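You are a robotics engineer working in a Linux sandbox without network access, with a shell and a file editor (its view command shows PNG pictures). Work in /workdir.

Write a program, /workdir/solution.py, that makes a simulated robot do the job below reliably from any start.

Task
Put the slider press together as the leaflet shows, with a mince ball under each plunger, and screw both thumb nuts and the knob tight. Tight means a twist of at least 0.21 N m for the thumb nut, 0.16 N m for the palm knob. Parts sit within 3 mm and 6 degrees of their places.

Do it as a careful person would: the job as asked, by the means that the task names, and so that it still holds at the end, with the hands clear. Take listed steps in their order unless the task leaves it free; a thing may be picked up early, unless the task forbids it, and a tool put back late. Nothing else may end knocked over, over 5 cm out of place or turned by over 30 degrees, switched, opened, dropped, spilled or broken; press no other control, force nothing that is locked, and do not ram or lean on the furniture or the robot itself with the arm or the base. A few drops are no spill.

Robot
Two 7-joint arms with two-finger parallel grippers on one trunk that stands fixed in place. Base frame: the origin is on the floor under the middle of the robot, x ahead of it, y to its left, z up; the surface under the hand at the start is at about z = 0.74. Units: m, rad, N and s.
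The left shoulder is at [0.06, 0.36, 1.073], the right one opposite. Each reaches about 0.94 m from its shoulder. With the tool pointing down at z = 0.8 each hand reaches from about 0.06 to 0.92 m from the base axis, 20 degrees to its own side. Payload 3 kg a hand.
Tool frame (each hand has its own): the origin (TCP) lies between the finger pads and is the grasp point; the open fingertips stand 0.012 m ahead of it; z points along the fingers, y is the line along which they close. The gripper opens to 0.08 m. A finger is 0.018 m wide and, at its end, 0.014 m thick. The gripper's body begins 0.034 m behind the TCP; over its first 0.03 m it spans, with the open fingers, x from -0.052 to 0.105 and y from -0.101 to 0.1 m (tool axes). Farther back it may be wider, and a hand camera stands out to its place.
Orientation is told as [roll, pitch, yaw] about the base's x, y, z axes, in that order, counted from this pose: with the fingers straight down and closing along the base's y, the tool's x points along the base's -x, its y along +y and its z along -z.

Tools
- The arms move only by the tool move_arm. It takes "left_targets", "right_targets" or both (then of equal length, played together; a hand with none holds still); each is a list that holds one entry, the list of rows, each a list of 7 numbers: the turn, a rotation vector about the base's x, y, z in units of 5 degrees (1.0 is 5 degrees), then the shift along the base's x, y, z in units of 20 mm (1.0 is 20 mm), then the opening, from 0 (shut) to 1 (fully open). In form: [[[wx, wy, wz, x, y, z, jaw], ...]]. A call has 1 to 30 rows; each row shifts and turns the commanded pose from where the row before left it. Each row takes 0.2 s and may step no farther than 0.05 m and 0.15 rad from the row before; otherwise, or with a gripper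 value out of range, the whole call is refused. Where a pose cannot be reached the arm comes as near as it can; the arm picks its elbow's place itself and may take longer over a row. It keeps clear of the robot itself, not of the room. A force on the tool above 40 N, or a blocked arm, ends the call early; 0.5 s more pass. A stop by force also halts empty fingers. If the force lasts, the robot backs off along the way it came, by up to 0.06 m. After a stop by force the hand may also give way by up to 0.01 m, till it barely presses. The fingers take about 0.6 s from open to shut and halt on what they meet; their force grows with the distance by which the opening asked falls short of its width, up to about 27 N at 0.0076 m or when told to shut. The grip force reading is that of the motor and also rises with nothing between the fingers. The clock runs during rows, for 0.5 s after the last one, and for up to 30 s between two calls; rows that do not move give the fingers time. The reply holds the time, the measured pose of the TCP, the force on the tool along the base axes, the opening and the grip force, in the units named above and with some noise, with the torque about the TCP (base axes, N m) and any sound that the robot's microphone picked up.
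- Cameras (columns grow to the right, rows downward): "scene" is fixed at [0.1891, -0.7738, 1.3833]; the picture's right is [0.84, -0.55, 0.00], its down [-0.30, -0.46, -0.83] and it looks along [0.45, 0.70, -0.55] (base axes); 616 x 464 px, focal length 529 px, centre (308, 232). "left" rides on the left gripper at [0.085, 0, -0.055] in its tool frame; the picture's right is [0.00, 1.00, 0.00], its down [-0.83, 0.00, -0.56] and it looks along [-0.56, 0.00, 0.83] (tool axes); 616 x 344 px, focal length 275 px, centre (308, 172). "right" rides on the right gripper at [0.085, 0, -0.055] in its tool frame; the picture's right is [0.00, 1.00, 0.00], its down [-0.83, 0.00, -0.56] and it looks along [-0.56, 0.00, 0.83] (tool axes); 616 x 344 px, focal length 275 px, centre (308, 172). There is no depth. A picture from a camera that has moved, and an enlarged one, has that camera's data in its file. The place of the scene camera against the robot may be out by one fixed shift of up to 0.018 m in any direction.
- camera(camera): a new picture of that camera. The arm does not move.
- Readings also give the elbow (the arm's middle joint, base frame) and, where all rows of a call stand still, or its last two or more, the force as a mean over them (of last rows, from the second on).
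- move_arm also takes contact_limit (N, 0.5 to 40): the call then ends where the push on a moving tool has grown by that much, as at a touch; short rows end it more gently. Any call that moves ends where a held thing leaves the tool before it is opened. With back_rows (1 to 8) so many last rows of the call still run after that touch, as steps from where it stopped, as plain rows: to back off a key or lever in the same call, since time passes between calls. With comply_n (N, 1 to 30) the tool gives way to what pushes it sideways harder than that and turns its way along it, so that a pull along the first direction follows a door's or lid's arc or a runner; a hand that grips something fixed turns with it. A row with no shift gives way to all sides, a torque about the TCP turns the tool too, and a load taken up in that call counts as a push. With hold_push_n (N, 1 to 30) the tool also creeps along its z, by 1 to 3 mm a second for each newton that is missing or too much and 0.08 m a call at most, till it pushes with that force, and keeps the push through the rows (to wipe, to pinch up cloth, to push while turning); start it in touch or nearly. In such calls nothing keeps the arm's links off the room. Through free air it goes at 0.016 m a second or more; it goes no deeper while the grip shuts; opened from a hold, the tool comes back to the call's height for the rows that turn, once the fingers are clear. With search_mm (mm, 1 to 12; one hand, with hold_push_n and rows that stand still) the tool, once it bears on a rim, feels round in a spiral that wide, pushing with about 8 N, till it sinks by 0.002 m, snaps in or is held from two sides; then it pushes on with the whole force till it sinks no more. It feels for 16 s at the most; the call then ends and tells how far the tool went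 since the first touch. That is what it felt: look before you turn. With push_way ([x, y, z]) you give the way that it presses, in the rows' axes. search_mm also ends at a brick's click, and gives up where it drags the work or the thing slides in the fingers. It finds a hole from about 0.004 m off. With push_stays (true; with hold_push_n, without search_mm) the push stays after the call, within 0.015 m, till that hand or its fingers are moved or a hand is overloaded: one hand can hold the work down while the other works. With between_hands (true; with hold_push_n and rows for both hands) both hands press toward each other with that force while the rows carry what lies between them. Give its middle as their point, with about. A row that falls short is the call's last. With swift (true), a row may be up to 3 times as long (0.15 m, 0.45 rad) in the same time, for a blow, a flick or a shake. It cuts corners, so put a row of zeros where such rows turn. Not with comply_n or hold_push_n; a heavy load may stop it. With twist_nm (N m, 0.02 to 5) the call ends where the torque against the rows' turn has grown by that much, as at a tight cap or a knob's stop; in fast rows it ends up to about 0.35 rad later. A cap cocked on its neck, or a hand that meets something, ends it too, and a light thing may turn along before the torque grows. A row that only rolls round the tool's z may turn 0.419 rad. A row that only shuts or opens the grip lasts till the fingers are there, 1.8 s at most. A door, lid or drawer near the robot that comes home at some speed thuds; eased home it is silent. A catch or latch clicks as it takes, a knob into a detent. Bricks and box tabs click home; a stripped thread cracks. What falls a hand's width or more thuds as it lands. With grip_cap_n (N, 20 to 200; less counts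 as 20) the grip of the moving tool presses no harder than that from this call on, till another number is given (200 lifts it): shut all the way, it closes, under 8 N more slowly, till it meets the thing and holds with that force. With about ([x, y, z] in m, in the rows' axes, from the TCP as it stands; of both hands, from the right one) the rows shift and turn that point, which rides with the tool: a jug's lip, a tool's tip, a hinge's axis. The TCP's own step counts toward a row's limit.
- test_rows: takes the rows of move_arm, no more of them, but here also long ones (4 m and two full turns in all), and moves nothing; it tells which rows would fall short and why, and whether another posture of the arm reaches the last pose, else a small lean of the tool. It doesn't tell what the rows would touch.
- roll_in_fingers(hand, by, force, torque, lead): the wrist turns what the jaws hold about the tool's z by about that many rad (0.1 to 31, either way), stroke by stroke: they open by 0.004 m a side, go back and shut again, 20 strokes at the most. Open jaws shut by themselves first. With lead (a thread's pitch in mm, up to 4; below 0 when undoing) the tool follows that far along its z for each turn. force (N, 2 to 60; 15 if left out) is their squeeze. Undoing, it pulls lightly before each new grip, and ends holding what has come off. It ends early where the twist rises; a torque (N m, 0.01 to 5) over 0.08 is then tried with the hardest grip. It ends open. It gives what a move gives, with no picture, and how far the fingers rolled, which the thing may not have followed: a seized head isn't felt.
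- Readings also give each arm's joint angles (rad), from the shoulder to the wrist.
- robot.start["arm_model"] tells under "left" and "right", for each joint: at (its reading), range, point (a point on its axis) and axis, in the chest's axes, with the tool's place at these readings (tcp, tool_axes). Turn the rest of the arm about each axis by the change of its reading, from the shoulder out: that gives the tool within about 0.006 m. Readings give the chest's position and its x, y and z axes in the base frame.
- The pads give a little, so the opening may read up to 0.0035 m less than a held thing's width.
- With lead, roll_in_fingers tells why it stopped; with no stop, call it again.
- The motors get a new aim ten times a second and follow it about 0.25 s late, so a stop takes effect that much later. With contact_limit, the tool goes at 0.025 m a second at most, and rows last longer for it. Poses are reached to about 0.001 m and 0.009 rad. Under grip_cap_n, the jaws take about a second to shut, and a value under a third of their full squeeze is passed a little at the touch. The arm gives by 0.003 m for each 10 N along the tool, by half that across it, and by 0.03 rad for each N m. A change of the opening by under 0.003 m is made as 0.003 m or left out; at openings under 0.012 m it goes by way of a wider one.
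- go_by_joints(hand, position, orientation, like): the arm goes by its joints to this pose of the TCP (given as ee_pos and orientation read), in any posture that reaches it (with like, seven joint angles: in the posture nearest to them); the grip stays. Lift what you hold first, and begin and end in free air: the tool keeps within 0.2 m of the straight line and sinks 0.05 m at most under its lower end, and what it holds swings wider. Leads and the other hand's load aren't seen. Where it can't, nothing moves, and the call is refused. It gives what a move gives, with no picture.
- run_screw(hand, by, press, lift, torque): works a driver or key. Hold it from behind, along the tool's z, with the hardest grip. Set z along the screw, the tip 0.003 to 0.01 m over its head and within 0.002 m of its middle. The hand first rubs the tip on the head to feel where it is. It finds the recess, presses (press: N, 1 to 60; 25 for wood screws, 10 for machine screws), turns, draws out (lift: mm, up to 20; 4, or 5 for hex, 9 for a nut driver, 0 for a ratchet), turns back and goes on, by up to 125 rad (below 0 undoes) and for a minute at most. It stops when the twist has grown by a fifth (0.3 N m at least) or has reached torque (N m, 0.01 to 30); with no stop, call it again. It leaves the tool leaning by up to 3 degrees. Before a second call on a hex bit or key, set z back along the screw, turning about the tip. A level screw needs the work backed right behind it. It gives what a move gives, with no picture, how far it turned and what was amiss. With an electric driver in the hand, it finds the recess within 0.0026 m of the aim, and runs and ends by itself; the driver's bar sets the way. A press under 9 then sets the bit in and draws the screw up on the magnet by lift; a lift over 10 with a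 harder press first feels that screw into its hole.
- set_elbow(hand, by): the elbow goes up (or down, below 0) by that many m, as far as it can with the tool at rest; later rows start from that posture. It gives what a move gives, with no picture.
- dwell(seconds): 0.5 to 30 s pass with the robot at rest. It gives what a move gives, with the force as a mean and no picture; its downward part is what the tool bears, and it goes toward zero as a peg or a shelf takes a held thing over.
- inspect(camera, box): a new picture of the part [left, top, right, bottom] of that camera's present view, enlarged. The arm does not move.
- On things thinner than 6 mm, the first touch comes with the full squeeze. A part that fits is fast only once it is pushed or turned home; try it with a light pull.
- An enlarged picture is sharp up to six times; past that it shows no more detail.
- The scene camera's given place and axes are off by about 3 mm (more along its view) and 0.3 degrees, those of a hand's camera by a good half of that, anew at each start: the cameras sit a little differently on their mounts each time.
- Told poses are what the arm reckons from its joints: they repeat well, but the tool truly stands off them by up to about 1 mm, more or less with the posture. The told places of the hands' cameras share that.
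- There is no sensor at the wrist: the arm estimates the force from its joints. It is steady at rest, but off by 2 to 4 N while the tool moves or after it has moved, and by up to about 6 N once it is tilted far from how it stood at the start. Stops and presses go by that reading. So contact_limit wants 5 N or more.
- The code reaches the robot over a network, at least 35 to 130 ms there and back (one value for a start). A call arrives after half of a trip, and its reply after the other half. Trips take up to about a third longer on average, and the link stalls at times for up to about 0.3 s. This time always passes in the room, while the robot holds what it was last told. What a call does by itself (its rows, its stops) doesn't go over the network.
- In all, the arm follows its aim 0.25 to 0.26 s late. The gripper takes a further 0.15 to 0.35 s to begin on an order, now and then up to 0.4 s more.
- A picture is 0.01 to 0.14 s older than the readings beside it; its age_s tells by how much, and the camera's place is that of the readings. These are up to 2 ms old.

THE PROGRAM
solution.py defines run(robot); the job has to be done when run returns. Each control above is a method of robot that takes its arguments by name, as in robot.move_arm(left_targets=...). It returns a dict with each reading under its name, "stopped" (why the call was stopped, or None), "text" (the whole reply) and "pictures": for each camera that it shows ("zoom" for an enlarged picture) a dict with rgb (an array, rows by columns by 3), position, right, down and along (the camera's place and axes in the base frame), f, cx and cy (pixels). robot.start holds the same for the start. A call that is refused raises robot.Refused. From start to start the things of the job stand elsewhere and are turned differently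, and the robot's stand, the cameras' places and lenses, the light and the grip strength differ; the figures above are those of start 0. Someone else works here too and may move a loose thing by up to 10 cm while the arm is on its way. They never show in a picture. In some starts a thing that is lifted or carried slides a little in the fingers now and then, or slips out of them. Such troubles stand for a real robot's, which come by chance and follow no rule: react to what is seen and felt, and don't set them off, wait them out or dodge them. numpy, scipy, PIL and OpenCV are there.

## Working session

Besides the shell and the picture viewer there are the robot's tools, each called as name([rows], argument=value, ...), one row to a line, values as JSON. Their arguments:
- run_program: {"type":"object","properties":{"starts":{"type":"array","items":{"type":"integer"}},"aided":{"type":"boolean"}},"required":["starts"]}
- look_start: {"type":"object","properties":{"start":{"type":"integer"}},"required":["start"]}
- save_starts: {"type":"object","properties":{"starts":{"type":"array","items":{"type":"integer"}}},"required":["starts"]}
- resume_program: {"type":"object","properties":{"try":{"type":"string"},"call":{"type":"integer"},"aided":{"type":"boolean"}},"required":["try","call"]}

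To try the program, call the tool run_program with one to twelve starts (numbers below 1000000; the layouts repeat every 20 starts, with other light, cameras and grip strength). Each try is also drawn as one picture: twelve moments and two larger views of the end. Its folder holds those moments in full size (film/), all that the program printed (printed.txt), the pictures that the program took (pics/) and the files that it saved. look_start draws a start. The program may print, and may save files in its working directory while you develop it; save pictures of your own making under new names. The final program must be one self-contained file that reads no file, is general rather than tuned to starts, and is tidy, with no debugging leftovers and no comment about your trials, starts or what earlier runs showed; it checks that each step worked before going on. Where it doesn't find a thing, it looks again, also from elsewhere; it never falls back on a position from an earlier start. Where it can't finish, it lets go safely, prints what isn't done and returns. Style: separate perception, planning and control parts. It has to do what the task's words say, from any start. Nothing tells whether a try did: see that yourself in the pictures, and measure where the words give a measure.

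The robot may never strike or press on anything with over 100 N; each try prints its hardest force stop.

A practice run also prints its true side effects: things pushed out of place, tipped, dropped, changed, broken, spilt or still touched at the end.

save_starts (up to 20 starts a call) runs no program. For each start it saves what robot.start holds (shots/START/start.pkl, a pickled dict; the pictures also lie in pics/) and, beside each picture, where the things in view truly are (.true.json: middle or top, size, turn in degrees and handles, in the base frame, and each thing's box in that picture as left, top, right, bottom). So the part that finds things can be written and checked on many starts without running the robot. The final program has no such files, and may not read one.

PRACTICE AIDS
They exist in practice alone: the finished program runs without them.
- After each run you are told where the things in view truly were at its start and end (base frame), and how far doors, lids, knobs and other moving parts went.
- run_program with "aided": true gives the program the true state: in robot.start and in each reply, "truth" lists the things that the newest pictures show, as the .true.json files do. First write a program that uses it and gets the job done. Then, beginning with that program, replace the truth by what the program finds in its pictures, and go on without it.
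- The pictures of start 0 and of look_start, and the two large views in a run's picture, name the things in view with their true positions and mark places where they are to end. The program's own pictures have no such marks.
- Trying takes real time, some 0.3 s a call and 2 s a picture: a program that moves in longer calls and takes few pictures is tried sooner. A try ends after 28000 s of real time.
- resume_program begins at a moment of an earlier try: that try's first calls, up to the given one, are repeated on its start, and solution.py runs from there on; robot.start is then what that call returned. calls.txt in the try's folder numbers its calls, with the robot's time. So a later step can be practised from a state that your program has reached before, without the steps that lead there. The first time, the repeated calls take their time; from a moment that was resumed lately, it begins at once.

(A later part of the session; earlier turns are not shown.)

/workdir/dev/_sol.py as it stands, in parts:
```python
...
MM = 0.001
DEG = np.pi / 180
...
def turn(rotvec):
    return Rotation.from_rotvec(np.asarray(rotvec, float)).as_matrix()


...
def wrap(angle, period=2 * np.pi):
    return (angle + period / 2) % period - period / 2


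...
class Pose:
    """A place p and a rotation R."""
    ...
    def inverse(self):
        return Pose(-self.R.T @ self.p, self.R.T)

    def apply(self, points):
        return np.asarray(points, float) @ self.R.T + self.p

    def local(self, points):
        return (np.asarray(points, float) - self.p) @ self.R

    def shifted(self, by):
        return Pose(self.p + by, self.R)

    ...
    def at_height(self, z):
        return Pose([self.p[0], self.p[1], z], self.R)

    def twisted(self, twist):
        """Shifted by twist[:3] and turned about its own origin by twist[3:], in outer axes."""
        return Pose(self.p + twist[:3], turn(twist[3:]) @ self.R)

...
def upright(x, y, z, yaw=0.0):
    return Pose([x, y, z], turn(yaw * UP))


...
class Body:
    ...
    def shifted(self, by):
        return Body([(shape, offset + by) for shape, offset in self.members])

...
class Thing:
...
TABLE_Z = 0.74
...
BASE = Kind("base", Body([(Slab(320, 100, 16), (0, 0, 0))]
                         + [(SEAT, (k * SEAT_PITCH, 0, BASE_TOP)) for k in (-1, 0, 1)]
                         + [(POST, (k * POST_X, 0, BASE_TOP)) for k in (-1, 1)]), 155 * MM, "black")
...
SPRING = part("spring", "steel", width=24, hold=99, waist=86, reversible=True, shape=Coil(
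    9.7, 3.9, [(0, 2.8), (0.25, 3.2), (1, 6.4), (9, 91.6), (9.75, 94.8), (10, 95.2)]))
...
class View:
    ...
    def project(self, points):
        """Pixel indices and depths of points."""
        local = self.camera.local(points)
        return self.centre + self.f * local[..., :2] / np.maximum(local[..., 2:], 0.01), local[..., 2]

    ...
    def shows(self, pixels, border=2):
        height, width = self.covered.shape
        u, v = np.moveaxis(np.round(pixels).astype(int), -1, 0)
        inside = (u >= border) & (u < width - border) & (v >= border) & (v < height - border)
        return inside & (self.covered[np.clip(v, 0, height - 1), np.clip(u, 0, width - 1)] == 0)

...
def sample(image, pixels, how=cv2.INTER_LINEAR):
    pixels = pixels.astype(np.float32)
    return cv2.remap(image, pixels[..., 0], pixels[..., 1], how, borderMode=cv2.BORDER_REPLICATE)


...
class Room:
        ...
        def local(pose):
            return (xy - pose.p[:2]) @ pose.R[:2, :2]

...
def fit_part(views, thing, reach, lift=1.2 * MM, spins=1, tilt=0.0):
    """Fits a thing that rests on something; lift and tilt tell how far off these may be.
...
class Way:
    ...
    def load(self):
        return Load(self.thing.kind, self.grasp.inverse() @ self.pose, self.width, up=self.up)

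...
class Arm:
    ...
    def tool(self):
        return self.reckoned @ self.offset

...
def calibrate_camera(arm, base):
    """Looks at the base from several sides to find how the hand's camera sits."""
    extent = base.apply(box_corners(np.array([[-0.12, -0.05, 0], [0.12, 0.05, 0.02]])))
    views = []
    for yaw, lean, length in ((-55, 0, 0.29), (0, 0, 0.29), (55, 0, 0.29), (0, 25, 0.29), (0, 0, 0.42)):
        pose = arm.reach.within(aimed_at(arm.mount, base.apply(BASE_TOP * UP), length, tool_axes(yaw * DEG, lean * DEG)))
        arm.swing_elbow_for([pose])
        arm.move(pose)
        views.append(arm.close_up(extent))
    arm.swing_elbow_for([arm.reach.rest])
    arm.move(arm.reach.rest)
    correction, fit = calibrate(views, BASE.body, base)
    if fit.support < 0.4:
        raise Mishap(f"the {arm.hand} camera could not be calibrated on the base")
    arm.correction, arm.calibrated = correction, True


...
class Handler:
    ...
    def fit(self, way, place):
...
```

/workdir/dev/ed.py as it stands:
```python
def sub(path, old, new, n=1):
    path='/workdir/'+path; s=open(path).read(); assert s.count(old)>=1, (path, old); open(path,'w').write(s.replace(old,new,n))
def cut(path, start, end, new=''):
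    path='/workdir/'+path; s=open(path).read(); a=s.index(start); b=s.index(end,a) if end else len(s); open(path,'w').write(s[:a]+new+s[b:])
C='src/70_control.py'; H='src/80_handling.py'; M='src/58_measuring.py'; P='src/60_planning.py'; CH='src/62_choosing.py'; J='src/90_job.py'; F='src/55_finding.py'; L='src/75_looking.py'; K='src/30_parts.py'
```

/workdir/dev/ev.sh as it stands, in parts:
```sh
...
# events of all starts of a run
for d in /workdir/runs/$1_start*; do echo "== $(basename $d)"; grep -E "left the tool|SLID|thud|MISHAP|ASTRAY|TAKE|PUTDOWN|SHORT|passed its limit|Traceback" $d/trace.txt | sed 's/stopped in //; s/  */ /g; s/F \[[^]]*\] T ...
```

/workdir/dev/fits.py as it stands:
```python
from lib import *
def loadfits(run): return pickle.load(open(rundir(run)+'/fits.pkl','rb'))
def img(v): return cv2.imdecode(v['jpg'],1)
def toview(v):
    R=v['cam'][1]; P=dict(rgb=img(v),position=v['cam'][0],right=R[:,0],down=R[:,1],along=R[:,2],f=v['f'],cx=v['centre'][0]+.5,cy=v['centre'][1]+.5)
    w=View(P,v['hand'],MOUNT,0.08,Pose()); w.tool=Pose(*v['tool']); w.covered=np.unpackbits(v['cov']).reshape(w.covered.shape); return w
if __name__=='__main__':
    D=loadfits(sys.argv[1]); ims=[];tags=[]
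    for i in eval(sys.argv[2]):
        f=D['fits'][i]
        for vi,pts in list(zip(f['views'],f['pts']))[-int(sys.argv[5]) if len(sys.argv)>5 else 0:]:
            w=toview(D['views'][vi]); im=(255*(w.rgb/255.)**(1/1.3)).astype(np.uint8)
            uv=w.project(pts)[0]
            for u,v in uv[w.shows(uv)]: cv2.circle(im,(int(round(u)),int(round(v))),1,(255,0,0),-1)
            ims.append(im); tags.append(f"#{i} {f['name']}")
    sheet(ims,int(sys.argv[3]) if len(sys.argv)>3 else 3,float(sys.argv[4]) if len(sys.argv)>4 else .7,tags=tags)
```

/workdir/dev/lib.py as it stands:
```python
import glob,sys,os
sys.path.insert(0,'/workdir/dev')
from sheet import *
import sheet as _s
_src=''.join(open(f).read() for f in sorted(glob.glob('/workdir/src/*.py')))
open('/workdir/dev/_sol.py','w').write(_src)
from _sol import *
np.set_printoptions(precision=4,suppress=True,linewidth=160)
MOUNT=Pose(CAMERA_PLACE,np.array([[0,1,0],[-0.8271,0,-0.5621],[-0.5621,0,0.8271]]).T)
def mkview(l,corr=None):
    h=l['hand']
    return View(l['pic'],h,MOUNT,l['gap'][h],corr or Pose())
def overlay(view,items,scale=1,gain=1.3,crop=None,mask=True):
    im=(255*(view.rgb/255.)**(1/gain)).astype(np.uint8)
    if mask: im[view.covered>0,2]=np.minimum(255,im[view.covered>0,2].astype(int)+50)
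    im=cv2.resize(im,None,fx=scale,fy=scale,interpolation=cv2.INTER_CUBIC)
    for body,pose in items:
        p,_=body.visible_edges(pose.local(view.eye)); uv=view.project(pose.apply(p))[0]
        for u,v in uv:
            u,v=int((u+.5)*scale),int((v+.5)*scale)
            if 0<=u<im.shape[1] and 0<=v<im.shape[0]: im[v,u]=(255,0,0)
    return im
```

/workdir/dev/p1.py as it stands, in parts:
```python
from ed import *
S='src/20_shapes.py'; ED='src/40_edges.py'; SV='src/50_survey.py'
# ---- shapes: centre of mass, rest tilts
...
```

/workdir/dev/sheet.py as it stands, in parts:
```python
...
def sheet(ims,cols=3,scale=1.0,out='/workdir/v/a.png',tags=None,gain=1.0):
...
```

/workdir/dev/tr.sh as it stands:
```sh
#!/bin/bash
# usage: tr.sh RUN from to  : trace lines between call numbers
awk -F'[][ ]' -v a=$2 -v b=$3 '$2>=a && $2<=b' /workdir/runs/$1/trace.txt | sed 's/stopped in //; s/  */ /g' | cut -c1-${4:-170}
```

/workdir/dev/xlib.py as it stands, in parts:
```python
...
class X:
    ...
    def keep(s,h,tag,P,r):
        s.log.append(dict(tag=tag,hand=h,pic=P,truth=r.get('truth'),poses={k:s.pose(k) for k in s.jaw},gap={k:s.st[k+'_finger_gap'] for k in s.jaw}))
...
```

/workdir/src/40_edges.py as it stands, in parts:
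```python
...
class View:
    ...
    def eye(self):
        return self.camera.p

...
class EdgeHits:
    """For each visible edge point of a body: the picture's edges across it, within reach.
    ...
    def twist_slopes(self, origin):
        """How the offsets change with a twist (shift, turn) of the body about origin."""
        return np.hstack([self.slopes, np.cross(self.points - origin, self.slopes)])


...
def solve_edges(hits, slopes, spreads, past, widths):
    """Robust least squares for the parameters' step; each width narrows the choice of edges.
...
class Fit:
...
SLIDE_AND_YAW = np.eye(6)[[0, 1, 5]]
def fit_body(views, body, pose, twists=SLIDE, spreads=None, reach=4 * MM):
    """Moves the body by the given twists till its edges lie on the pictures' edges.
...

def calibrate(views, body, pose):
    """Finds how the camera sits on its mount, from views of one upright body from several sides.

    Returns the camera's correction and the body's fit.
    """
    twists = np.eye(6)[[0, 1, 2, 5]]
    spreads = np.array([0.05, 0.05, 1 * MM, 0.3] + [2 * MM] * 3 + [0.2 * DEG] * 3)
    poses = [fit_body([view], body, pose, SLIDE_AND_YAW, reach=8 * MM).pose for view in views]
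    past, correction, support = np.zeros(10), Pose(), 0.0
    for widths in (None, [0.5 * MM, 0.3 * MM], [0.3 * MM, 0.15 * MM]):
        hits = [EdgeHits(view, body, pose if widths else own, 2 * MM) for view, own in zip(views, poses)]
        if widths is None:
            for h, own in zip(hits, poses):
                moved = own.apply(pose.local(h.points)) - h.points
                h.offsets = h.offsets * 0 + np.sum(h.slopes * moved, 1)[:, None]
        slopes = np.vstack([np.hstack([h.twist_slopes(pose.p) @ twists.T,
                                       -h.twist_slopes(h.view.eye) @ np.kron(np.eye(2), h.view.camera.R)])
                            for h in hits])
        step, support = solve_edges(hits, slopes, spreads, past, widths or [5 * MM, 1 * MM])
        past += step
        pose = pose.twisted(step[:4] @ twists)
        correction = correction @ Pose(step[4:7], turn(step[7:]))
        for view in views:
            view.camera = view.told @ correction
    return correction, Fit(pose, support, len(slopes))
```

```bash
cd /workdir/dev; python3 - <<'EOF'
from ed import *
cut('src/40_edges.py', 'def calibrate(views', '    return correction, Fit(pose', '''def calibrate(views, body, pose):
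    """Finds how the camera sits on its mount, from views of one upright body from several sides.

    The arm may stand a little off in each view. Returns the camera's correction and the body's fit.
    """
    spreads = np.array([0.05, 0.05, 0.3, 1.7 * MM, 1.7 * MM, 2.5 * MM] + [0.2 * DEG] * 3 + [0.4 * MM] * 3 * len(views))
    poses = [fit_body([view], body, pose, SLIDE_AND_YAW, reach=8 * MM).pose for view in views]
    past, correction, support = np.zeros(len(spreads)), Pose(), 0.0
    for widths in (None, [0.5 * MM, 0.3 * MM], [0.3 * MM, 0.15 * MM]):
        hits = [EdgeHits(view, body, pose if widths else own, 2 * MM) for view, own in zip(views, poses)]
        if widths is None:
            for h, own in zip(hits, poses):
                moved = own.apply(pose.local(h.points)) - h.points
                h.offsets = h.offsets * 0 + np.sum(h.slopes * moved, 1)[:, None]
        slopes = np.vstack([np.hstack([h.twist_slopes(pose.p) @ SLIDE_AND_YAW.T,
                                       -h.twist_slopes(h.view.eye) @ np.kron(np.eye(2), h.view.camera.R),
                                       np.kron(which, -h.slopes)])
                            for h, which in zip(hits, np.eye(len(views)))])
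        step, support = solve_edges(hits, slopes, spreads, past, widths or [5 * MM, 1 * MM])
        past += step
        pose = pose.twisted(step[:3] @ SLIDE_AND_YAW)
        correction = correction @ Pose(step[3:6], turn(step[6:9]))
        for view, off in zip(views, past[9:].reshape(-1, 3)):
            view.camera = (view.told @ correction).shifted(off)
''')
sub(L, 'calibrate(views, BASE.body, base)', 'calibrate(views, BASE.body, base.at_height(TABLE_Z))')
EOF
cd ..; for s in 60 61 67 68 72 73; do echo "== $s"; grep -E "left the tool|SLID|thud|MISHAP|ASTRAY|SHORT|passed its limit|STUDIED|STRAYS|TEST" runs/039_start$s/trace.txt | sed 's/stopped in //; s/  */ /g; s/F \[[^]]*\] Tz[-0-9.]* //' | cut -c1-150 | head -22; done; grep -B6 -E "passed its limit|force.*limit" runs/039_start77/trace.txt | cut -c1-220 | head -20
```

```text
== 60
[137 195] SLID [ 0.5 -0.6 17.5] tilt0.3
[206 273] move r [702.1 -88.5 169.8] gap0.0 gf25 row 4 (right hand): the held thing left the tool
[206 273] MISHAP the right arm did not get where it was sent
[237 317] STUDIED (array([684.5, 55.8, 770.2]), 90, '')
[266 380] STUDIED (array([771.3, 109.2, 773. ]), 0, '')
== 61
[255 356] SLID [-6.2 -0. 26.2] tilt12.2
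[451 588] STUDIED (array([ 690.4, -359.5, 788.6]), 0, '')
[752 1355] STRAYS [0.14, -0.63, -0.05, 2.42, 0.09, 1.87, -2.87] [([303.0, -315.0, 1148.0], 171), ([307.0, -315.0, 1148.0], 156), ([313.0, -314.0, 1148
[752 1355] MISHAP the right arm cannot follow its way
[772 1380] STUDIED (array([ 308.8, -309.4, 761.8]), 0, '')
== 67
[51 90] STUDIED None
[433 578] SLID [ 0.6 0.8 99.9] tilt1.2
[441 592] MISHAP no spring was found
[474 641] STUDIED (array([ 585.1, -354.4, 763.9]), 83, '')
[502 716] STUDIED (array([ 629.5, -430.5, 788.6]), 0, '')
[519 767] SLID [-1.7 0.4 98. ] tilt0.6
[548 803] SLID [-0.2 0.5 13.8] tilt2.1
== 68
[88 134] MISHAP the lifter disc is not where it was
[120 180] STUDIED (array([670.5, 310. , 746. ]), 0, '')
[135 205] SLID [-0. -0.4 18.9] tilt0.7
[499 621] SLID [ 0.7 1.1 91.8] tilt0.7
[509 638] SLID [-0.2 0.6 98. ] tilt0.8
[518 654] SLID [-21.3 0.1 101.3] tilt11.5
[525 667] SLID [-0.2 -0.5 96.8] tilt0.8
[543 700] MISHAP the spring does not go into its place
[547 706] SLID [21.4 -0. 98.1] tilt13.2
[553 713] MISHAP the spring is not where it was
[585 760] STUDIED (array([ 579.4, -290.6, 788.6]), 0, '')
[598 780] move r [ 581.5 -291.3 120.6] gap0.0 gf27 row 5 (right hand): the held thing left the tool
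[598 780] MISHAP the spring did not come up with the hand
[633 832] STUDIED (array([ 582.1, -291. , 788.6]), 0, '')
[653 866] SLID [-28.8 -0.5 99.4] tilt14.8
[709 937] move l [600.9 42.3 198.1] gap0.0 gf28 row 20 (left hand): the held thing left the tool heard: thud
[709 937] MISHAP the left arm did not get where it was sent
[739 980] STUDIED (array([549.2, 99.4, 750.6]), 180, '')
[803 1084] STUDIED (array([501. , 121.7, 751.6]), 64, '')
[829 1125] STUDIED (array([512.4, 129.8, 754. ]), 89, '')
[854 1167] STUDIED (array([508.1, 132. , 750.5]), 0, '')
== 72
[121 184] SLID [-0.7 -0.6 14.4] tilt0.6
[401 520] SLID [-0.7 1.8 97.6] tilt0.8
[412 539] SLID [-20.5 1.8 101.1] tilt12.0
[413 539] SLID [ -0.8 1.5 101.5] tilt1.1
[414 539] SLID [-4.1 2.6 98.6] tilt1.2
[421 556] SLID [-22.1 3. 96.4] tilt12.7
[422 556] SLID [-22.6 1.6 99.8] tilt13.0
[431 571] SLID [-19.7 1.2 103. ] tilt13.0
[432 571] SLID [ 1.6 -1. 99.1] tilt0.9
[433 571] SLID [ 5.6 0.4 101.9] tilt0.8
[438 585] SLID [ 7.9 5.2 97.9] tilt0.8
[439 585] SLID [ 7.8 6.8 98.5] tilt1.1
[451 610] MISHAP the spring does not go into its place
[455 614] SLID [31.4 1.5 95.2] tilt12.8
[456 614] SLID [14.9 -1.6 97. ] tilt1.9
[457 614] SLID [15.7 1.8 96.9] tilt1.9
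[462 621] MISHAP the spring is not where it was
[491 669] STUDIED (array([598.6, 146.2, 751.7]), 90, '')
[564 778] STUDIED (array([591.9, 150.6, 788.6]), 0, '')
== 73
[101 157] move l [613.2 290.9 72.6] gap0.0 gf19 row 9 (left hand): the held thing left the tool
[101 157] MISHAP the left arm did not get where it was sent
[137 208] STUDIED (array([609.6, 321.9, 746. ]), 0, '')
[318 450] SLID [-3.2 0.6 28.2] tilt1.6
[414 569] move l [397.9 257.5 55.8] gap0.0 gf26 row 1 (left hand): the held thing left the tool
[414 569] MISHAP the left arm did not get where it was sent
[444 611] STUDIED (array([395.6, 257.1, 760.5]), 0, '')
[545 776] SLID [ 2.7 0.4 16.8] tilt0.2
[561 790] ASTRAY bar 
[561 790] MISHAP the press bar does not sit in its place
[591 835] STUDIED (array([643.4, -56.3, 862.4]), 0, '')
[1255 1766] TAKE disc left [567.7  12.6 743. ] yaw-52 lean0 tilt0
[1258 1775]     fit#175 part disc sup0.79 n343 d [-2.4 -0.3 -1.6] rot [0. 0. 0.]
[1260 1778]     move l [569.3   9.4  21.4] F [-0.2  1.1  2.1] Tz0.03 gap66.7 gf0 
[1260 1778]     feel short-0.2 drift [  0.1  -0.5 -19.1]
[1261 1778]     fit#176 part disc sup0.64 n664 d [ 0.3  0.  -0.7] rot [0. 0. 0.]
[1263 1779]     lineup 2 [0.6 1.1 0.7] [-0.2  0.   0.2] yaw-52
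[1264 1781]     move l [568.    9.   24.5] F [0.2 1.3 1. ] Tz-0.10 gap0.0 gf0 stopped in row 1 (left hand): the force on the tool passed its limit at 60 N (the readings are from after the stop)
```

```bash
cd /workdir; dev/tr.sh 039_start72 388 424 130 | grep -v "go_b\|SWING"| cut -c1-125 | head -60
```

```text
[389 508] move r [ 747.1 -358.9 97.9] F [-0.7 -1.6 -0.8] Tz0.03 gap38.9 gf0 
[389 508] feel short0.3 drift [ -0.2 -0.2 -22.8]
[390 508] fit#99 part spring sup0.49 n1113 d [-1.7 0.4 -0.2] rot [0. 0. 0.]
[392 510] lineup 2 [ 0.3 -0.5 1.1] [-0.3 -0.1 -0. ] yaw0
[393 511] move r [ 748. -358.3 99.2] F [-0.7 -1.6 -1.6] Tz-0.10 gap24.4 gf29 
[394 511] fit#100 held spring sup0.51 n393 d [-0.7 0.6 -0.6] rot [-0.1 -0. 0. ]
[394 511] fit#101 found spring sup0.52 n393 d [-0.8 0.6 -0.4] rot [-0.1 0.1 -0. ]
[394 511] moved [-0.8 0.6 -0.4]
[394 511] fit#102 held spring sup0.50 n400 d [0.1 0.1 0. ] rot [-0.1 0. 0. ]
[395 513] move r [ 747.7 -359.6 120.5] F [-0.3 -0.6 -1.2] Tz0.03 gap24.4 gf30 
[395 513] INSERT spring -0.135
[400 520] fit#103 mark sup0.59 n552 d [-0.5 3.8 0.4] rot [0. 0. 0.]
[401 520] fit#104 held spring sup0.39 n396 d [-1.4 0.1 -1.1] rot [ 0.4 0. -0. ]
[401 520] fit#105 found spring sup0.46 n394 d [-0.7 0.2 -2.2] rot [-0. 0.4 -0. ]
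[401 520] moved [-0.7 0.2 -2.2]
[401 520] SLID [-0.7 1.8 97.6] tilt0.8
[402 520] fit#106 held spring sup0.44 n405 d [-0. -0. -0.] rot [ 0. 0. -0.]
[404 524] lineup 2 [ 0.3 -0.4 7.1] [-0.1 0. 0.2] yaw40
[405 530] move r [563.7 77.4 135.1] F [ 1.2 1.5 -2.5] Tz0.17 gap24.4 gf30 row 28 (right hand): TOUCH
[405 530] feel short11.6 drift [ 0.2 1.1 -127.1]
[406 536] move r [562.8 76. 269.9] F [-0.7 -1.5 -0.9] Tz-0.08 gap24.4 gf29 
[411 539] fit#107 mark sup0.61 n552 d [0.4 0.3 0.3] rot [0. 0. 0.]
[412 539] fit#108 held spring sup0.41 n405 d [-1.6 0. -1.3] rot [-0.4 0. 0. ]
[412 539] fit#109 found spring sup0.45 n308 d [ 1.7 -0. -0.1] rot [-0. -0.7 -0. ]
[412 539] moved [-19.8 -0. 3.6]
[412 539] SLID [-20.5 1.8 101.1] tilt12.0
[413 539] fit#110 held spring sup0.43 n313 d [-1.2 0.5 -1. ] rot [-0.1 0. -0. ]
[413 539] fit#111 found spring sup0.52 n380 d [-1.8 -0.3 -1.7] rot [-0.5 0. -0. ]
[413 539] moved [19.7 -0.3 0.3]
[413 539] SLID [ -0.8 1.5 101.5] tilt1.1
[414 539] fit#112 held spring sup0.49 n396 d [-1.9 0.3 -1.5] rot [ 0.3 0. -0. ]
[414 539] fit#113 found spring sup0.48 n402 d [-3.2 1. -2.9] rot [-0. -0.5 0. ]
[414 539] moved [-3.2 1. -2.9]
[414 539] SLID [-4.1 2.6 98.6] tilt1.2
[418 545] lineup 4 [ 0.4 -0.1 3.1] [ 0.2 -0.1 -0. ] yaw40
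[419 550] move r [562.4 77.3 154.7] F [ 1.7 0.8 -1.8] Tz-0.10 gap24.4 gf29 row 24 (right hand): TOUCH
[419 550] feel short31.0 drift [ 0.4 1.7 -104.8]
[420 556] move r [561.7 75.2 269.5] F [-0.9 -2.3 -2.4] Tz-0.19 gap24.4 gf29 
[421 556] fit#114 held spring sup0.41 n394 d [-1.4 0.4 -1.2] rot [-0.8 -0. -0. ]
[421 556] fit#115 found spring sup0.44 n318 d [2.4 0.4 0.7] rot [-0.1 -0.2 -0. ]
[421 556] moved [-18. 0.4 -2.3]
[421 556] SLID [-22.1 3. 96.4] tilt12.7
[422 556] fit#116 held spring sup0.43 n305 d [ 1. -0.2 0.9] rot [0.1 0. 0. ]
[422 556] fit#117 found spring sup0.47 n306 d [-0.4 -1.4 -2.6] rot [-0. -0.3 0. ]
[422 556] moved [-0.5 -1.3 3.4]
[422 556] SLID [-22.6 1.6 99.8] tilt13.0
[423 556] fit#118 held spring sup0.48 n298 d [ 0.1 -0.3 0.1] rot [ 0.1 -0. 0. ]
```

```bash
cd /workdir/dev; python3 fits.py 39:72 "[100,104,106,109,111,113]" 3 0.6 | head -5 | cut -c1-200
```

```text
(no output)
```

View /workdir/v/a.png

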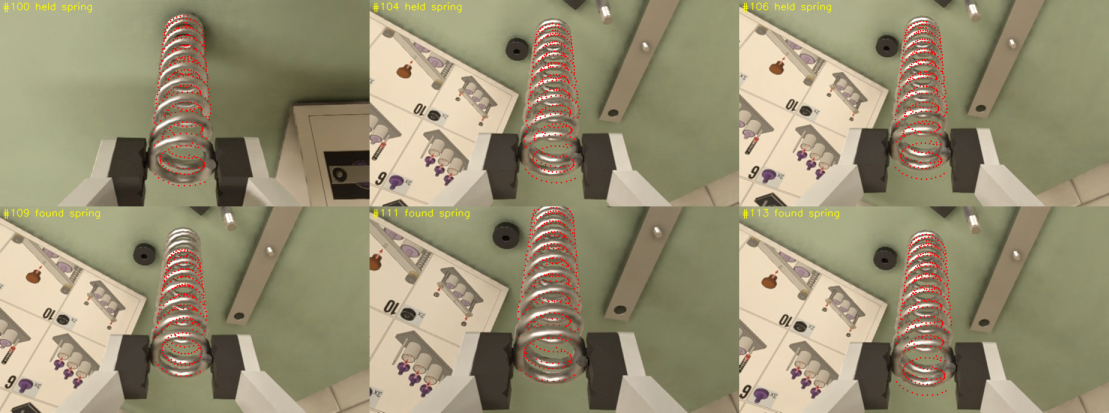

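```bash
cd /workdir/dev; cat > big.py <<'EOF'
from fits import *
ims=[];tags=[]
for a in sys.argv[1:]:
    run,i=a.rsplit(':',1); D=loadfits(run); f=D['fits'][int(i)]
    vi,pts=f['views'][-1],f['pts'][-1]; w=toview(D['views'][vi]); uv=w.project(pts)[0]
    c=(uv.min(0)+uv.max(0))/2; s=3*290/np.ptp(uv[:,1])*.75
    M=np.array([[s,0,130-s*c[0]],[0,s,360-s*c[1]]])
    im=cv2.warpAffine((255*(w.rgb/255.)**(1/1.3)).astype(np.uint8),M,(260,720),flags=cv2.INTER_CUBIC)
    for u,v in uv[w.shows(uv)]*s+M[:,2]: cv2.circle(im,(int(round(u)),int(round(v))),1,(255,0,0),-1)
    ims.append(im); tags.append(a)
sheet(ims,len(ims),1,tags=tags)
EOF
for s in 60 62 63 66 68 70 72 73; do echo -n "$s: "; grep -E "(held|part|found) spring" ../runs/039_start$s/trace.txt | head -9 | sed -E 's/.*fit#([0-9]+) (.).*sup0([.0-9]+).*/\1\2\3/' | tr '\n' ' '; echo; done; python3 big.py 39:72:98 39:72:99 39:72:100 39:72:109; grep -n "class Helix" -A48 ../src/20_shapes.py; grep -n "^SPRING" -A3 ../src/30_parts.py
```

```text
60: 105p.75 106p.73 107h.78 108h.77 110h.70 111p.80 112p.72 113p.70 114h.69 
62: 89p.62 90p.61 91h.72 92h.70 94h.67 95f.60 96h.59 97p.84 98p.71 
63: 91p.54 92p.53 93h.58 94h.57 96h.62 97f.64 98h.66 99p.84 100p.66 
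66: 90p.65 91p.69 92h.70 93h.68 95h.67 96p.82 97p.47 98p.43 99h.46 
68: 95p.55 96p.54 97h.52 98f.56 99h.53 101h.55 102p.66 103p.46 104p.42 
70: 90p.55 91p.62 92h.63 93h.62 95h.65 96p.83 97p.63 98p.62 99h.59 
72: 98p.51 99p.49 100h.51 101f.52 102h.50 104h.39 105f.46 106h.44 108h.41 
73: 105p.52 106p.49 107h.49 108f.48 109h.49 111h.49 112p.75 113p.46 114p.44 
86:SPRING = part("spring", "steel", width=24, hold=99, waist=86, reversible=True, shape=Coil(
87-    9.7, 3.9, [(0, 2.8), (0.25, 3.2), (1, 6.4), (9, 91.6), (9.75, 94.8), (10, 95.2)]))
88-BAR = Kind("press bar", Body([(Slab(310, 36, 14, holes=(-135, 135), hole_radius=9), (0, 0, 0)),
89-                              (STUD, (0, 0, 14 * MM))]), 14 * MM, "steel", width=36 * MM, hold=14.5 * MM)
```

View /workdir/v/a.png

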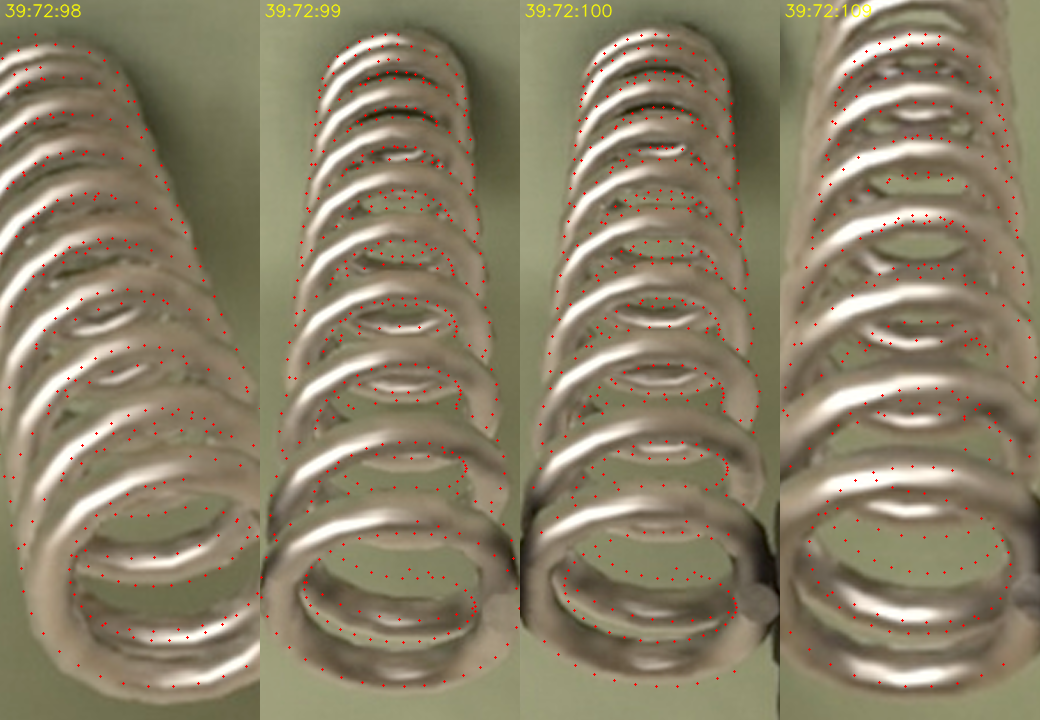

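```bash
cd /workdir/dev; cat > sp1.py <<'EOF'
from fits import *
import multiprocessing as mp, time
def one(run):
    D=loadfits(run); out=[]
    for i,f in enumerate(D['fits']):
        if f['name']=='part spring' and len(f['views'])==2 and Pose(*f['start']).tilt<.1:
            vs=[toview(D['views'][v]) for v in f['views']]; th=Thing(SPRING,Pose(*f['start'])); s=f'{run}#{i}'
            for tilt,spins,lift in ((0,12,1.2),(2,12,1.2),(2,24,1.2),(2,24,4)):
                r=fit_part(vs,th,8*MM,lift*MM,spins,tilt*DEG); s+=f' | {r.support:.2f} t{r.pose.tilt/DEG:.1f} z{r.pose.p[2]/MM-740:.1f} y{r.pose.yaw/DEG:.0f}'
            out.append(s)
    return out
if __name__=='__main__':
    with mp.Pool(2) as p:
        for o in p.imap(one,['39:%d'%s for s in (60,62,63,66,68,70,72,73)]): print('\n'.join(o[:2]),flush=True)
EOF
time python3 sp1.py | cut -c1-160; sed -n '/^class Coil/,/^class Body/p' ../src/20_shapes.py
```

```text
39:60#105 | 0.75 t0.0 z7.2 y154 | 0.75 t0.1 z7.2 y168 | 0.76 t0.1 z7.4 y167 | 0.76 t0.1 z7.4 y168
39:60#112 | 0.71 t0.0 z-0.2 y-7 | 0.73 t0.2 z-0.2 y-9 | 0.73 t0.2 z-0.2 y-9 | 0.72 t0.2 z-0.2 y-8
39:62#89 | 0.73 t0.0 z0.6 y-35 | 0.72 t0.2 z0.6 y-33 | 0.72 t0.2 z0.6 y-33 | 0.71 t0.3 z0.7 y-29
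39:62#98 | 0.71 t0.0 z-0.5 y-50 | 0.72 t0.2 z-0.5 y-50 | 0.72 t0.2 z-0.5 y-50 | 0.70 t0.1 z-1.3 y-74
39:63#91 | 0.54 t0.0 z-0.5 y113 | 0.56 t0.6 z0.3 y-135 | 0.56 t0.6 z0.5 y-120 | 0.57 t0.7 z2.1 y-38
39:63#100 | 0.65 t0.0 z-0.5 y57 | 0.67 t0.2 z-0.4 y74 | 0.67 t0.2 z-0.4 y74 | 0.66 t0.2 z-0.4 y59
39:66#90 | 0.65 t0.0 z-1.8 y-130 | 0.64 t0.2 z0.1 y-13 | 0.64 t0.3 z-1.9 y-115 | 0.67 t0.1 z-1.9 y-90
39:66#97 | 0.47 t0.0 z-0.2 y-131 | 0.49 t1.1 z0.7 y-2 | 0.49 t1.1 z0.7 y-2 | 0.48 t1.0 z1.0 y11
39:68#95 | 0.56 t0.0 z1.3 y-14 | 0.56 t0.2 z1.4 y-10 | 0.56 t0.2 z1.4 y-10 | 0.55 t0.2 z1.7 y-4
39:68#103 | 0.46 t0.0 z-1.3 y-131 | 0.48 t0.7 z-0.1 y-96 | 0.48 t0.6 z-0.3 y-108 | 0.47 t0.6 z-0.2 y-108
39:70#90 | 0.55 t0.0 z-1.4 y3 | 0.58 t0.7 z-0.6 y-78 | 0.65 t0.1 z-0.6 y-75 | 0.63 t0.0 z-0.7 y-79
39:70#97 | 0.63 t0.0 z-1.0 y-68 | 0.64 t0.2 z-0.8 y-70 | 0.64 t0.2 z-0.8 y-70 | 0.63 t0.3 z-1.0 y-104
39:72#98 | 0.50 t0.0 z-1.2 y-167 | 0.51 t0.8 z-0.4 y-118 | 0.52 t0.8 z0.8 y-79 | 0.52 t1.0 z-0.8 y-98
39:72#138 | 0.67 t0.0 z0.0 y-98 | 0.68 t0.0 z0.1 y-98 | 0.68 t0.0 z0.1 y-98 | 0.67 t0.0 z0.1 y-98
39:73#105 | 0.51 t0.0 z1.4 y168 | 0.50 t0.6 z-0.3 y77 | 0.50 t0.6 z-0.3 y77 | 0.50 t0.6 z-0.9 y-99
39:73#113 | 0.47 t0.0 z0.1 y169 | 0.51 t1.2 z-0.2 y-161 | 0.55 t0.3 z-0.5 y47 | 0.55 t0.4 z-0.9 y43
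class Coil:
    """A wire (sizes in mm) wound round the z axis; rise gives its height after so many turns."""

    def __init__(self, radius, wire, rise):
        turns, heights = np.array(rise, float).T
        angle = np.arange(0, turns[-1], 1.5 * EDGE_STEP / (2 * np.pi * radius * MM)) * 2 * np.pi
        self.line = np.stack([radius * np.cos(angle), radius * np.sin(angle),
                              np.interp(angle / (2 * np.pi), turns, heights)], 1) * MM
        self.tangents = unit(np.gradient(self.line, axis=0))
        self.wire = wire * MM / 2
        self.envelope = rod(radius + wire / 2, heights[-1] + wire / 2)

    def contains(self, points):
        return self.envelope.contains(points)

    def bounds(self):
        return self.envelope.bounds()

    def mass_heights(self):
        return self.envelope.mass_heights()

    def cloud(self):
        return self.envelope.cloud()

    def edges(self, eye):
        rays = unit(self.line - eye)
        beside = self.wire * unit(np.cross(self.tangents, rays))
        points, tangents = joined((self.line + side * beside, self.tangents) for side in (1, -1))
        rays = unit(points - eye)
        reach = rays @ (self.line - eye).T
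        miss = np.sum((self.line - eye) ** 2, 1) - reach ** 2
        ahead = reach < np.linalg.norm(points - eye, axis=1, keepdims=True) - 2 * self.wire
        seen = ~np.any(ahead & (miss < (1.1 * self.wire) ** 2), 1)
        return points[seen], tangents[seen]


def box_corners(bounds):
    return np.array([[x, y, z] for x in bounds[:, 0] for y in bounds[:, 1] for z in bounds[:, 2]])


def ray_meets(shape, points, eye):
    """Which of the rays from the points to the eye pass through the shape (all in its frame)."""
    low, high = shape.bounds()
    way = unit(eye - points)
    way = np.where(np.abs(way) < 1e-9, 1e-9, way)
    a, b = (low - points) / way, (high - points) / way
    near, far = np.maximum(np.minimum(a, b).max(1), 0), np.maximum(a, b).min(1)
    crossing = np.flatnonzero(far > near)
    meets = np.zeros(len(points), bool)
    if len(crossing):
        along = np.linspace(near[crossing], far[crossing], 48, axis=1)
        probes = points[crossing, None] + along[..., None] * way[crossing, None]
        meets[crossing] = shape.contains(probes).any(1)
    return meets


class Body:
real	1m23.721s
user	2m41.121s
sys	0m4.031s
```

```bash
cd /workdir/dev; cat > sp2.py <<'EOF'
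from fits import *
import multiprocessing as mp, time
def one(a):
    run,i=a; D=loadfits(run); f=D['fits'][i]
    vs=[toview(D['views'][v]) for v in f['views']]; end=Pose(*f['end']); p0=Pose(*f['start']); R=[]
    for sp,dx,dy in product(range(0,360,30),(-1.5,0,1.5),(-1.5,0,1.5)):
        pose=upright(end.p[0]+dx*MM,end.p[1]+dy*MM,p0.p[2],sp*DEG)
        r=fit_part(vs,Thing(SPRING,pose),1*MM,1.2*MM,1); R.append((round(r.support,2),round(r.pose.yaw/DEG),*((r.pose.p-end.p)/MM).round(1).tolist()))
    R.sort(reverse=True); keep=[]
    for r in R:
        if all(abs(wrap((r[1]-k[1])*DEG))>40*DEG for k in keep): keep.append(r)
    return f"{a} start-end {((p0.p-end.p)/MM).round(1)} {keep[:3]}"
if __name__=='__main__':
    with mp.Pool(2) as p:
        for o in p.imap(one,[('39:72',98),('39:73',105),('39:73',113),('39:66',97),('39:68',103),('39:63',91),('39:70',90),('39:68',95)]): print(o,flush=True)
EOF
time python3 sp2.py | cut -c1-200; sed -n '/^class EdgeHits/,/^def solve_edges/p' ../src/40_edges.py
```

```text
('39:72', 98) start-end [-1.  -1.   1.5] [(0.58, 104, -0.2, 0.3, 1.4), (0.57, 52, -0.3, 0.2, 0.2), (0.52, 157, 0.4, 0.5, 1.5)]
('39:73', 105) start-end [-0.2 -0.6 -1.5] [(0.62, 14, 0.1, -0.0, -1.4), (0.57, -31, 0.4, 0.7, -1.4), (0.57, -72, 0.6, 0.7, -3.0)]
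('39:73', 113) start-end [-1.  -0.8 -0.4] [(0.59, -10, 0.9, 0.6, -2.3), (0.57, 39, 0.9, 0.5, -1.2), (0.57, -74, 0.4, 0.3, -2.7)]
('39:66', 97) start-end [ 0.9 -0.   0.1] [(0.51, 74, 0.0, -0.0, -1.1), (0.49, 29, 0.4, 0.3, -0.6), (0.48, 125, 0.8, 0.4, -0.7)]
('39:68', 103) start-end [-1.7 -2.   1.3] [(0.5, -92, -1.0, -0.5, -0.2), (0.49, 6, -0.7, -0.4, 2.0), (0.48, 59, -0.5, -0.3, 2.7)]
('39:63', 91) start-end [ 0.6 -0.3  0.4] [(0.71, -17, 0.1, -0.4, 0.3), (0.65, 25, 0.3, -0.1, 0.8), (0.64, -68, 0.1, -0.8, -0.3)]
('39:70', 90) start-end [-1.8  0.3  1.2] [(0.66, -35, -0.5, 0.8, 1.8), (0.65, -85, -0.5, 0.8, 0.3), (0.58, 30, 0.7, 0.4, 1.4)]
('39:68', 95) start-end [-0.9 -0.7 -0.6] [(0.57, -13, -0.1, 0.1, 0.7), (0.56, -104, -0.2, 0.0, -2.0), (0.53, 30, 0.7, 0.2, -0.3)]
class EdgeHits:
    """For each visible edge point of a body: the picture's edges across it, within reach.

    offsets are in m at the point's depth, and slopes tells how a point's shift changes them.
    """
    KEPT = 6
    HALF_STRENGTH = 0.035

    def __init__(self, view, body, pose, reach):
        points, tangents = body.visible_edges(pose.local(view.eye))
        points, tangents = pose.apply(points), tangents @ pose.R.T
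        pixels, depths = view.project(points)
        seen = view.shows(pixels) & (depths > 0.03) & view.unhidden(points)
        self.view, self.points = view, points[seen]
        self.pixels, depths, tangents = pixels[seen], depths[seen], tangents[seen]
        along = unit(view.project(self.points + 1e-5 * tangents)[0] - self.pixels)
        self.across = np.stack([-along[:, 1], along[:, 0]], 1)
        self.pixel_size = depths / view.f
        lean = np.sum(self.across * (self.pixels - view.centre), 1) / view.f
        self.slopes = np.column_stack([self.across, -lean]) @ view.camera.R.T
        self.offsets = self.strengths = np.zeros((0, self.KEPT))
        if len(self.points):
            self._search(along, reach)

    def _search(self, along, reach):
        size = np.median(self.pixel_size)
        span = int(np.clip(reach / size, 4, 90))
        steps = np.arange(-span, span + 0.25, 0.5)
        lines = self.pixels[:, None] + steps[None, :, None] * self.across[:, None]
        tones = self.view.edge_tones
        beside = np.clip(0.3 * MM / size, 0.7, 2.0) * along[:, None]
        profile = sum(sample(tones, lines + k * beside, cv2.INTER_CUBIC) for k in (-1, 0, 1)) / 3
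        slope = np.sqrt(np.mean((profile[:, 2:] - profile[:, :-2]) ** 2, -1))
        before, middle, after = slope[:, :-2], slope[:, 1:-1], slope[:, 2:]
        peak = (middle > before) & (middle >= after) & self.view.shows(lines[:, 2:-2], 1)
        fine = 0.25 * (before - after) / np.minimum(before - 2 * middle + after, -1e-9)
        strength = np.where(peak, middle ** 2 / (middle ** 2 + self.HALF_STRENGTH ** 2), 0)
        strength *= 0.7 + 0.3 * middle / (middle.max(1, keepdims=True) + 1e-9)
        best = np.argsort(-strength, 1)[:, :self.KEPT]
        offsets = steps[2:-2] + np.clip(fine, -0.25, 0.25)
        self.offsets = np.take_along_axis(offsets, best, 1) * self.pixel_size[:, None]
        self.strengths = np.take_along_axis(strength, best, 1)

    def twist_slopes(self, origin):
        """How the offsets change with a twist (shift, turn) of the body about origin."""
        return np.hstack([self.slopes, np.cross(self.points - origin, self.slopes)])


def best_shift(hits, slopes, reach):
    """The shift along two directions at which most edge points meet an edge, and its score."""
    offsets, strengths = (np.vstack([getattr(h, n) for h in hits]) for n in ("offsets", "strengths"))
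    thin = slice(None, None, max(1, len(slopes) // 250))
    width = max(reach / 10, np.median(np.concatenate([h.pixel_size for h in hits])) * 0.7)
    line = np.arange(-reach, reach + 1e-9, width)
    grid = np.stack(np.meshgrid(line, line), -1).reshape(-1, 2)
    misses = offsets[None, thin] - (grid @ slopes[thin].T)[..., None]
    scores = (strengths[thin] * np.exp(-0.5 * (misses / width) ** 2)).max(2).mean(1)
    return grid[np.argmax(scores)]


def solve_edges(hits, slopes, spreads, past, widths):
real	0m25.863s
user	0m50.933s
sys	0m0.153s
```

```bash
cd /workdir/dev; sed -n '/def project/,/^class EdgeHits/p' ../src/40_edges.py; grep -n "def sample" -A8 ../src/*.py
```

```text
    def project(self, points):
        """Pixel indices and depths of points."""
        local = self.camera.local(points)
        return self.centre + self.f * local[..., :2] / np.maximum(local[..., 2:], 0.01), local[..., 2]

    def rays(self, pixels):
        flat = (np.asarray(pixels, float) - self.centre) / self.f
        return np.concatenate([flat, np.ones(flat.shape[:-1] + (1,))], -1) @ self.camera.R.T

    def on_plane(self, pixels, z):
        rays = self.rays(pixels)
        return self.eye + rays * (z - self.eye[2]) / np.minimum(rays[..., 2:], -1e-3)

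    def cover(self, points):
        """Marks what lies behind the convex hull of these points as hidden."""
        outline = cv2.convexHull(np.clip(np.round(self.project(points)[0]), -8000, 8000).astype(np.int32))
        cv2.fillConvexPoly(self.covered, outline, 1)

    def behind(self, thing):
        """The same view with the thing in the way."""
        view = copy.copy(self)
        view.covered = self.covered.copy()
        for shape, offset in thing.kind.body.members:
            points = thing.pose.apply(shape.cloud() + offset)
            points = points[self.project(points)[1] > 0.01]
            view.cover(points + 1.5 * MM * unit(points - thing.middle))
        return view

    def among(self, things):
        """The same view with these things known to stand about."""
        view = copy.copy(self)
        view.around = things
        return view

    def unhidden(self, points):
        return ~hidden_by(self.around, points, self.eye)

    def shows(self, pixels, border=2):
        height, width = self.covered.shape
        u, v = np.moveaxis(np.round(pixels).astype(int), -1, 0)
        inside = (u >= border) & (u < width - border) & (v >= border) & (v < height - border)
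        return inside & (self.covered[np.clip(v, 0, height - 1), np.clip(u, 0, width - 1)] == 0)

    def tones(self, blur):
        """The picture on a scale where an edge in the shade counts nearly as one in the light."""
        return np.log(cv2.GaussianBlur(self.rgb.astype(np.float32), (0, 0), blur) + 25)

    @cached_property
    def edge_tones(self):
        return self.tones(0.8)


def sample(image, pixels, how=cv2.INTER_LINEAR):
    pixels = pixels.astype(np.float32)
    return cv2.remap(image, pixels[..., 0], pixels[..., 1], how, borderMode=cv2.BORDER_REPLICATE)


class EdgeHits:
../src/40_edges.py:90:def sample(image, pixels, how=cv2.INTER_LINEAR):
../src/40_edges.py-91-    pixels = pixels.astype(np.float32)
../src/40_edges.py-92-    return cv2.remap(image, pixels[..., 0], pixels[..., 1], how, borderMode=cv2.BORDER_REPLICATE)
../src/40_edges.py-93-
../src/40_edges.py-94-
../src/40_edges.py-95-class EdgeHits:
../src/40_edges.py-96-    """For each visible edge point of a body: the picture's edges across it, within reach.
../src/40_edges.py-97-
../src/40_edges.py-98-    offsets are in m at the point's depth, and slopes tells how a point's shift changes them.
```

```bash
cd /workdir/dev; cat > sl1.py <<'EOF'
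from fits import *
import multiprocessing as mp
def moved(v0,v1,pts):
    """pts in the tool's frame"""
    pts=pts[v0.shows(v0.project(v0.tool.apply(pts))[0],6)]
    cam=v0.tool.inverse()@v0.camera
    pts=(pts[:,None]+np.array([[x,y,0] for x in (-.6,0,.6) for y in (-.6,0,.6)])*MM@cam.R.T).reshape(-1,3)[::max(1,len(pts)//300)]
    def grads(v,p):
        g=v.edge_tones; gx,gy=cv2.Sobel(g,cv2.CV_32F,1,0),cv2.Sobel(g,cv2.CV_32F,0,1)
        J=np.dstack([(gx*gx-gy*gy).sum(2),(2*gx*gy).sum(2)]); J/= (np.linalg.norm(J,axis=2,keepdims=True)+.03)
        return sample(J,v.project(v.tool.apply(p.reshape(-1,3)))[0].reshape(*p.shape[:-1],2))
    line=np.arange(-4,4.1,.25); grid=np.array([[x,y,0] for x in line for y in line])*MM
    a=grads(v0,pts[None])[0]; b=grads(v1,pts[None]+(grid@cam.R.T)[:,None])
    sc=(a*b).sum((1,2))/np.sqrt((a*a).sum()*(b*b).sum((1,2))+1e-9)
    k=sc.argmax(); return sc[len(grid)//2],sc[k],grid[k,:2]/MM
def one(d):
    D=pickle.load(open(d+'/fits.pkl','rb')); out=[]; ref=None; last=None; F=D['fits']
    for i,f in enumerate(F):
        tag,kind=(f['name'].split()+[''])[:2]
        if tag=='part': ref=None
        if tag!='held': continue
        vi=f['views'][0]
        if ref is None or ref[0]==vi:
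            v=toview(D['views'][vi]); ref=(vi,v,v.tool.local(f['pts'][0])); continue
        if vi==last: continue
        last=vi; v=toview(D['views'][vi]); s0,s1,sh=moved(ref[1],v,ref[2])
        slid=i+1<len(F) and F[i+1]['name'].startswith('found')
        mv=np.linalg.norm(F[i+slid]['end'][0]-f['start'][0])/MM
        out.append((d[-2:],i,kind,s0,s1,sh,slid,mv))
    return out
if __name__=='__main__':
    with mp.Pool(2) as p: A=sum(p.map(one,sorted(glob.glob('/workdir/runs/039_start*'))),[])
    pickle.dump(A,open('/tmp/sl1.pkl','wb'))
    for k in sorted({a[2] for a in A}):
        B=[a for a in A if a[2]==k and not a[6]]; print(k,len(B),'zero',np.percentile([a[3] for a in B],[0,5,50]).round(2),'shift',np.percentile([np.linalg.norm(a[5]) for a in B],[50,90,100]).round(2))
    for a in A:
        if a[6] or np.linalg.norm(a[5])>.6: print(a[0],a[1],a[2],'%.2f %.2f'%a[3:5],a[5],'SLID' if a[6] else '','%.1f'%a[7])
EOF
time python3 sl1.py | cut -c1-120 | head -80
```

```text
ball 30 zero [0.48 0.5  0.66] shift [0.   0.25 0.35]
bar 20 zero [0.39 0.5  0.65] shift [0.   0.26 2.75]
bush 23 zero [0.57 0.58 0.65] shift [0. 0. 0.]
disc 120 zero [0.05 0.45 0.65] shift [0.   0.51 1.52]
knob 12 zero [0.65 0.67 0.82] shift [0.   0.23 0.56]
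nut 21 zero [0.34 0.35 0.56] shift [0.   0.25 0.25]
plunger 30 zero [0.6  0.61 0.71] shift [0.25 0.25 0.35]
ring 31 zero [0.66 0.7  0.78] shift [0.   0.25 0.25]
spring 34 zero [0.24 0.28 0.53] shift [0.   2.93 4.3 ]
60 25 bar 0.43 0.69 [ 0.   -2.75] SLID 3.0
60 27 bar 0.39 0.69 [ 0.   -2.75]  0.0
61 63 ball 0.62 0.62 [0. 0.] SLID 5.4
62 94 spring 0.49 0.53 [ 0.25 -0.25] SLID 1.8
62 124 bush 0.74 0.74 [0. 0.] SLID 1.2
62 126 bush 0.73 0.73 [0. 0.] SLID 0.4
62 159 knob 0.69 0.76 [ 0.5  -0.25] SLID 2.0
63 96 spring 0.53 0.53 [0. 0.] SLID 1.7
66 103 spring 0.68 0.68 [0. 0.] SLID 8.2
67 101 spring 0.65 0.65 [0. 0.] SLID 1.0
67 116 spring 0.53 0.53 [0. 0.] SLID 3.2
67 126 bar 0.76 0.76 [0. 0.] SLID 1.4
68 20 disc 0.02 0.43 [ 0.25 -1.5 ] SLID 3.0
68 22 disc 0.05 0.43 [ 0.25 -1.5 ]  0.0
68 109 spring 0.61 0.61 [0. 0.] SLID 5.9
68 113 spring 0.50 0.51 [0.25 0.25] SLID 6.3
68 116 spring 0.46 0.47 [0.5 0.5] SLID 21.4
68 119 spring 0.36 0.38 [-0.5  0. ] SLID 21.5
68 121 spring 0.36 0.39 [-0.5  -3.75]  0.3
68 122 spring 0.33 0.37 [ 0.75 -1.75]  0.3
68 123 spring 0.31 0.36 [ 0.25 -4.  ]  0.5
68 124 spring 0.27 0.33 [ 2.5 -1.5] SLID 21.6
68 126 spring 0.29 0.34 [ 2.25 -1.  ]  0.1
68 137 spring 0.49 0.49 [0. 0.] SLID 4.1
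72 26 bar 0.59 0.60 [0.   0.25] SLID 0.4
72 104 spring 0.60 0.60 [0. 0.] SLID 2.3
72 108 spring 0.49 0.51 [0.25 0.5 ] SLID 20.1
72 110 spring 0.46 0.49 [0.  0.5] SLID 19.7
72 112 spring 0.52 0.53 [0.   0.25] SLID 4.4
72 114 spring 0.44 0.47 [0.25 1.25] SLID 18.2
72 116 spring 0.35 0.43 [0.25 1.5 ] SLID 3.7
72 118 spring 0.39 0.44 [0.25 1.25]  0.3
72 119 spring 0.22 0.24 [-2.5   0.25] SLID 4.3
72 121 spring 0.25 0.28 [-2.    0.25] SLID 21.7
72 123 spring 0.28 0.31 [-2.5 -4. ] SLID 5.1
72 125 spring 0.24 0.28 [-3.5   0.75] SLID 6.7
72 127 spring 0.26 0.29 [-3.    1.75] SLID 1.7
72 129 spring 0.26 0.28 [-2.75  1.5 ]  0.2
72 130 spring 0.24 0.28 [-3.5  2.5]  0.4
72 131 spring 0.26 0.28 [-2.75  1.75] SLID 24.4
72 133 spring 0.27 0.29 [ 1.75 -1.25] SLID 16.9
72 135 spring 0.24 0.28 [-3.5   0.75] SLID 3.5
73 67 ball 0.62 0.62 [0. 0.] SLID 2.3
73 126 bar 0.64 0.65 [0.25 0.  ] SLID 3.1
77 26 disc 0.47 0.55 [0.  0.5] SLID 0.9
77 30 disc 0.46 0.55 [0. 1.]  0.2
77 31 disc 0.30 0.55 [-0.25  1.5 ] SLID 0.4
77 33 disc 0.30 0.54 [0.  1.5]  0.0
77 50 disc 0.58 0.60 [-0.25  0.25] SLID 0.2
77 53 disc 0.54 0.59 [-0.25  0.75]  0.2
77 57 disc 0.68 0.72 [0.   0.25] SLID 0.1
77 85 disc 0.11 0.59 [ 0.   -1.25] SLID 1.5
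77 87 disc 0.13 0.60 [ 0.   -1.25]  0.0
77 171 disc 0.36 0.48 [-0.25  1.  ] SLID 0.4
77 173 disc 0.35 0.47 [-0.25  1.  ]  0.0
77 174 disc 0.48 0.58 [-0.25  0.75]  0.3
real	1m32.780s
user	2m49.156s
sys	0m13.003s
```

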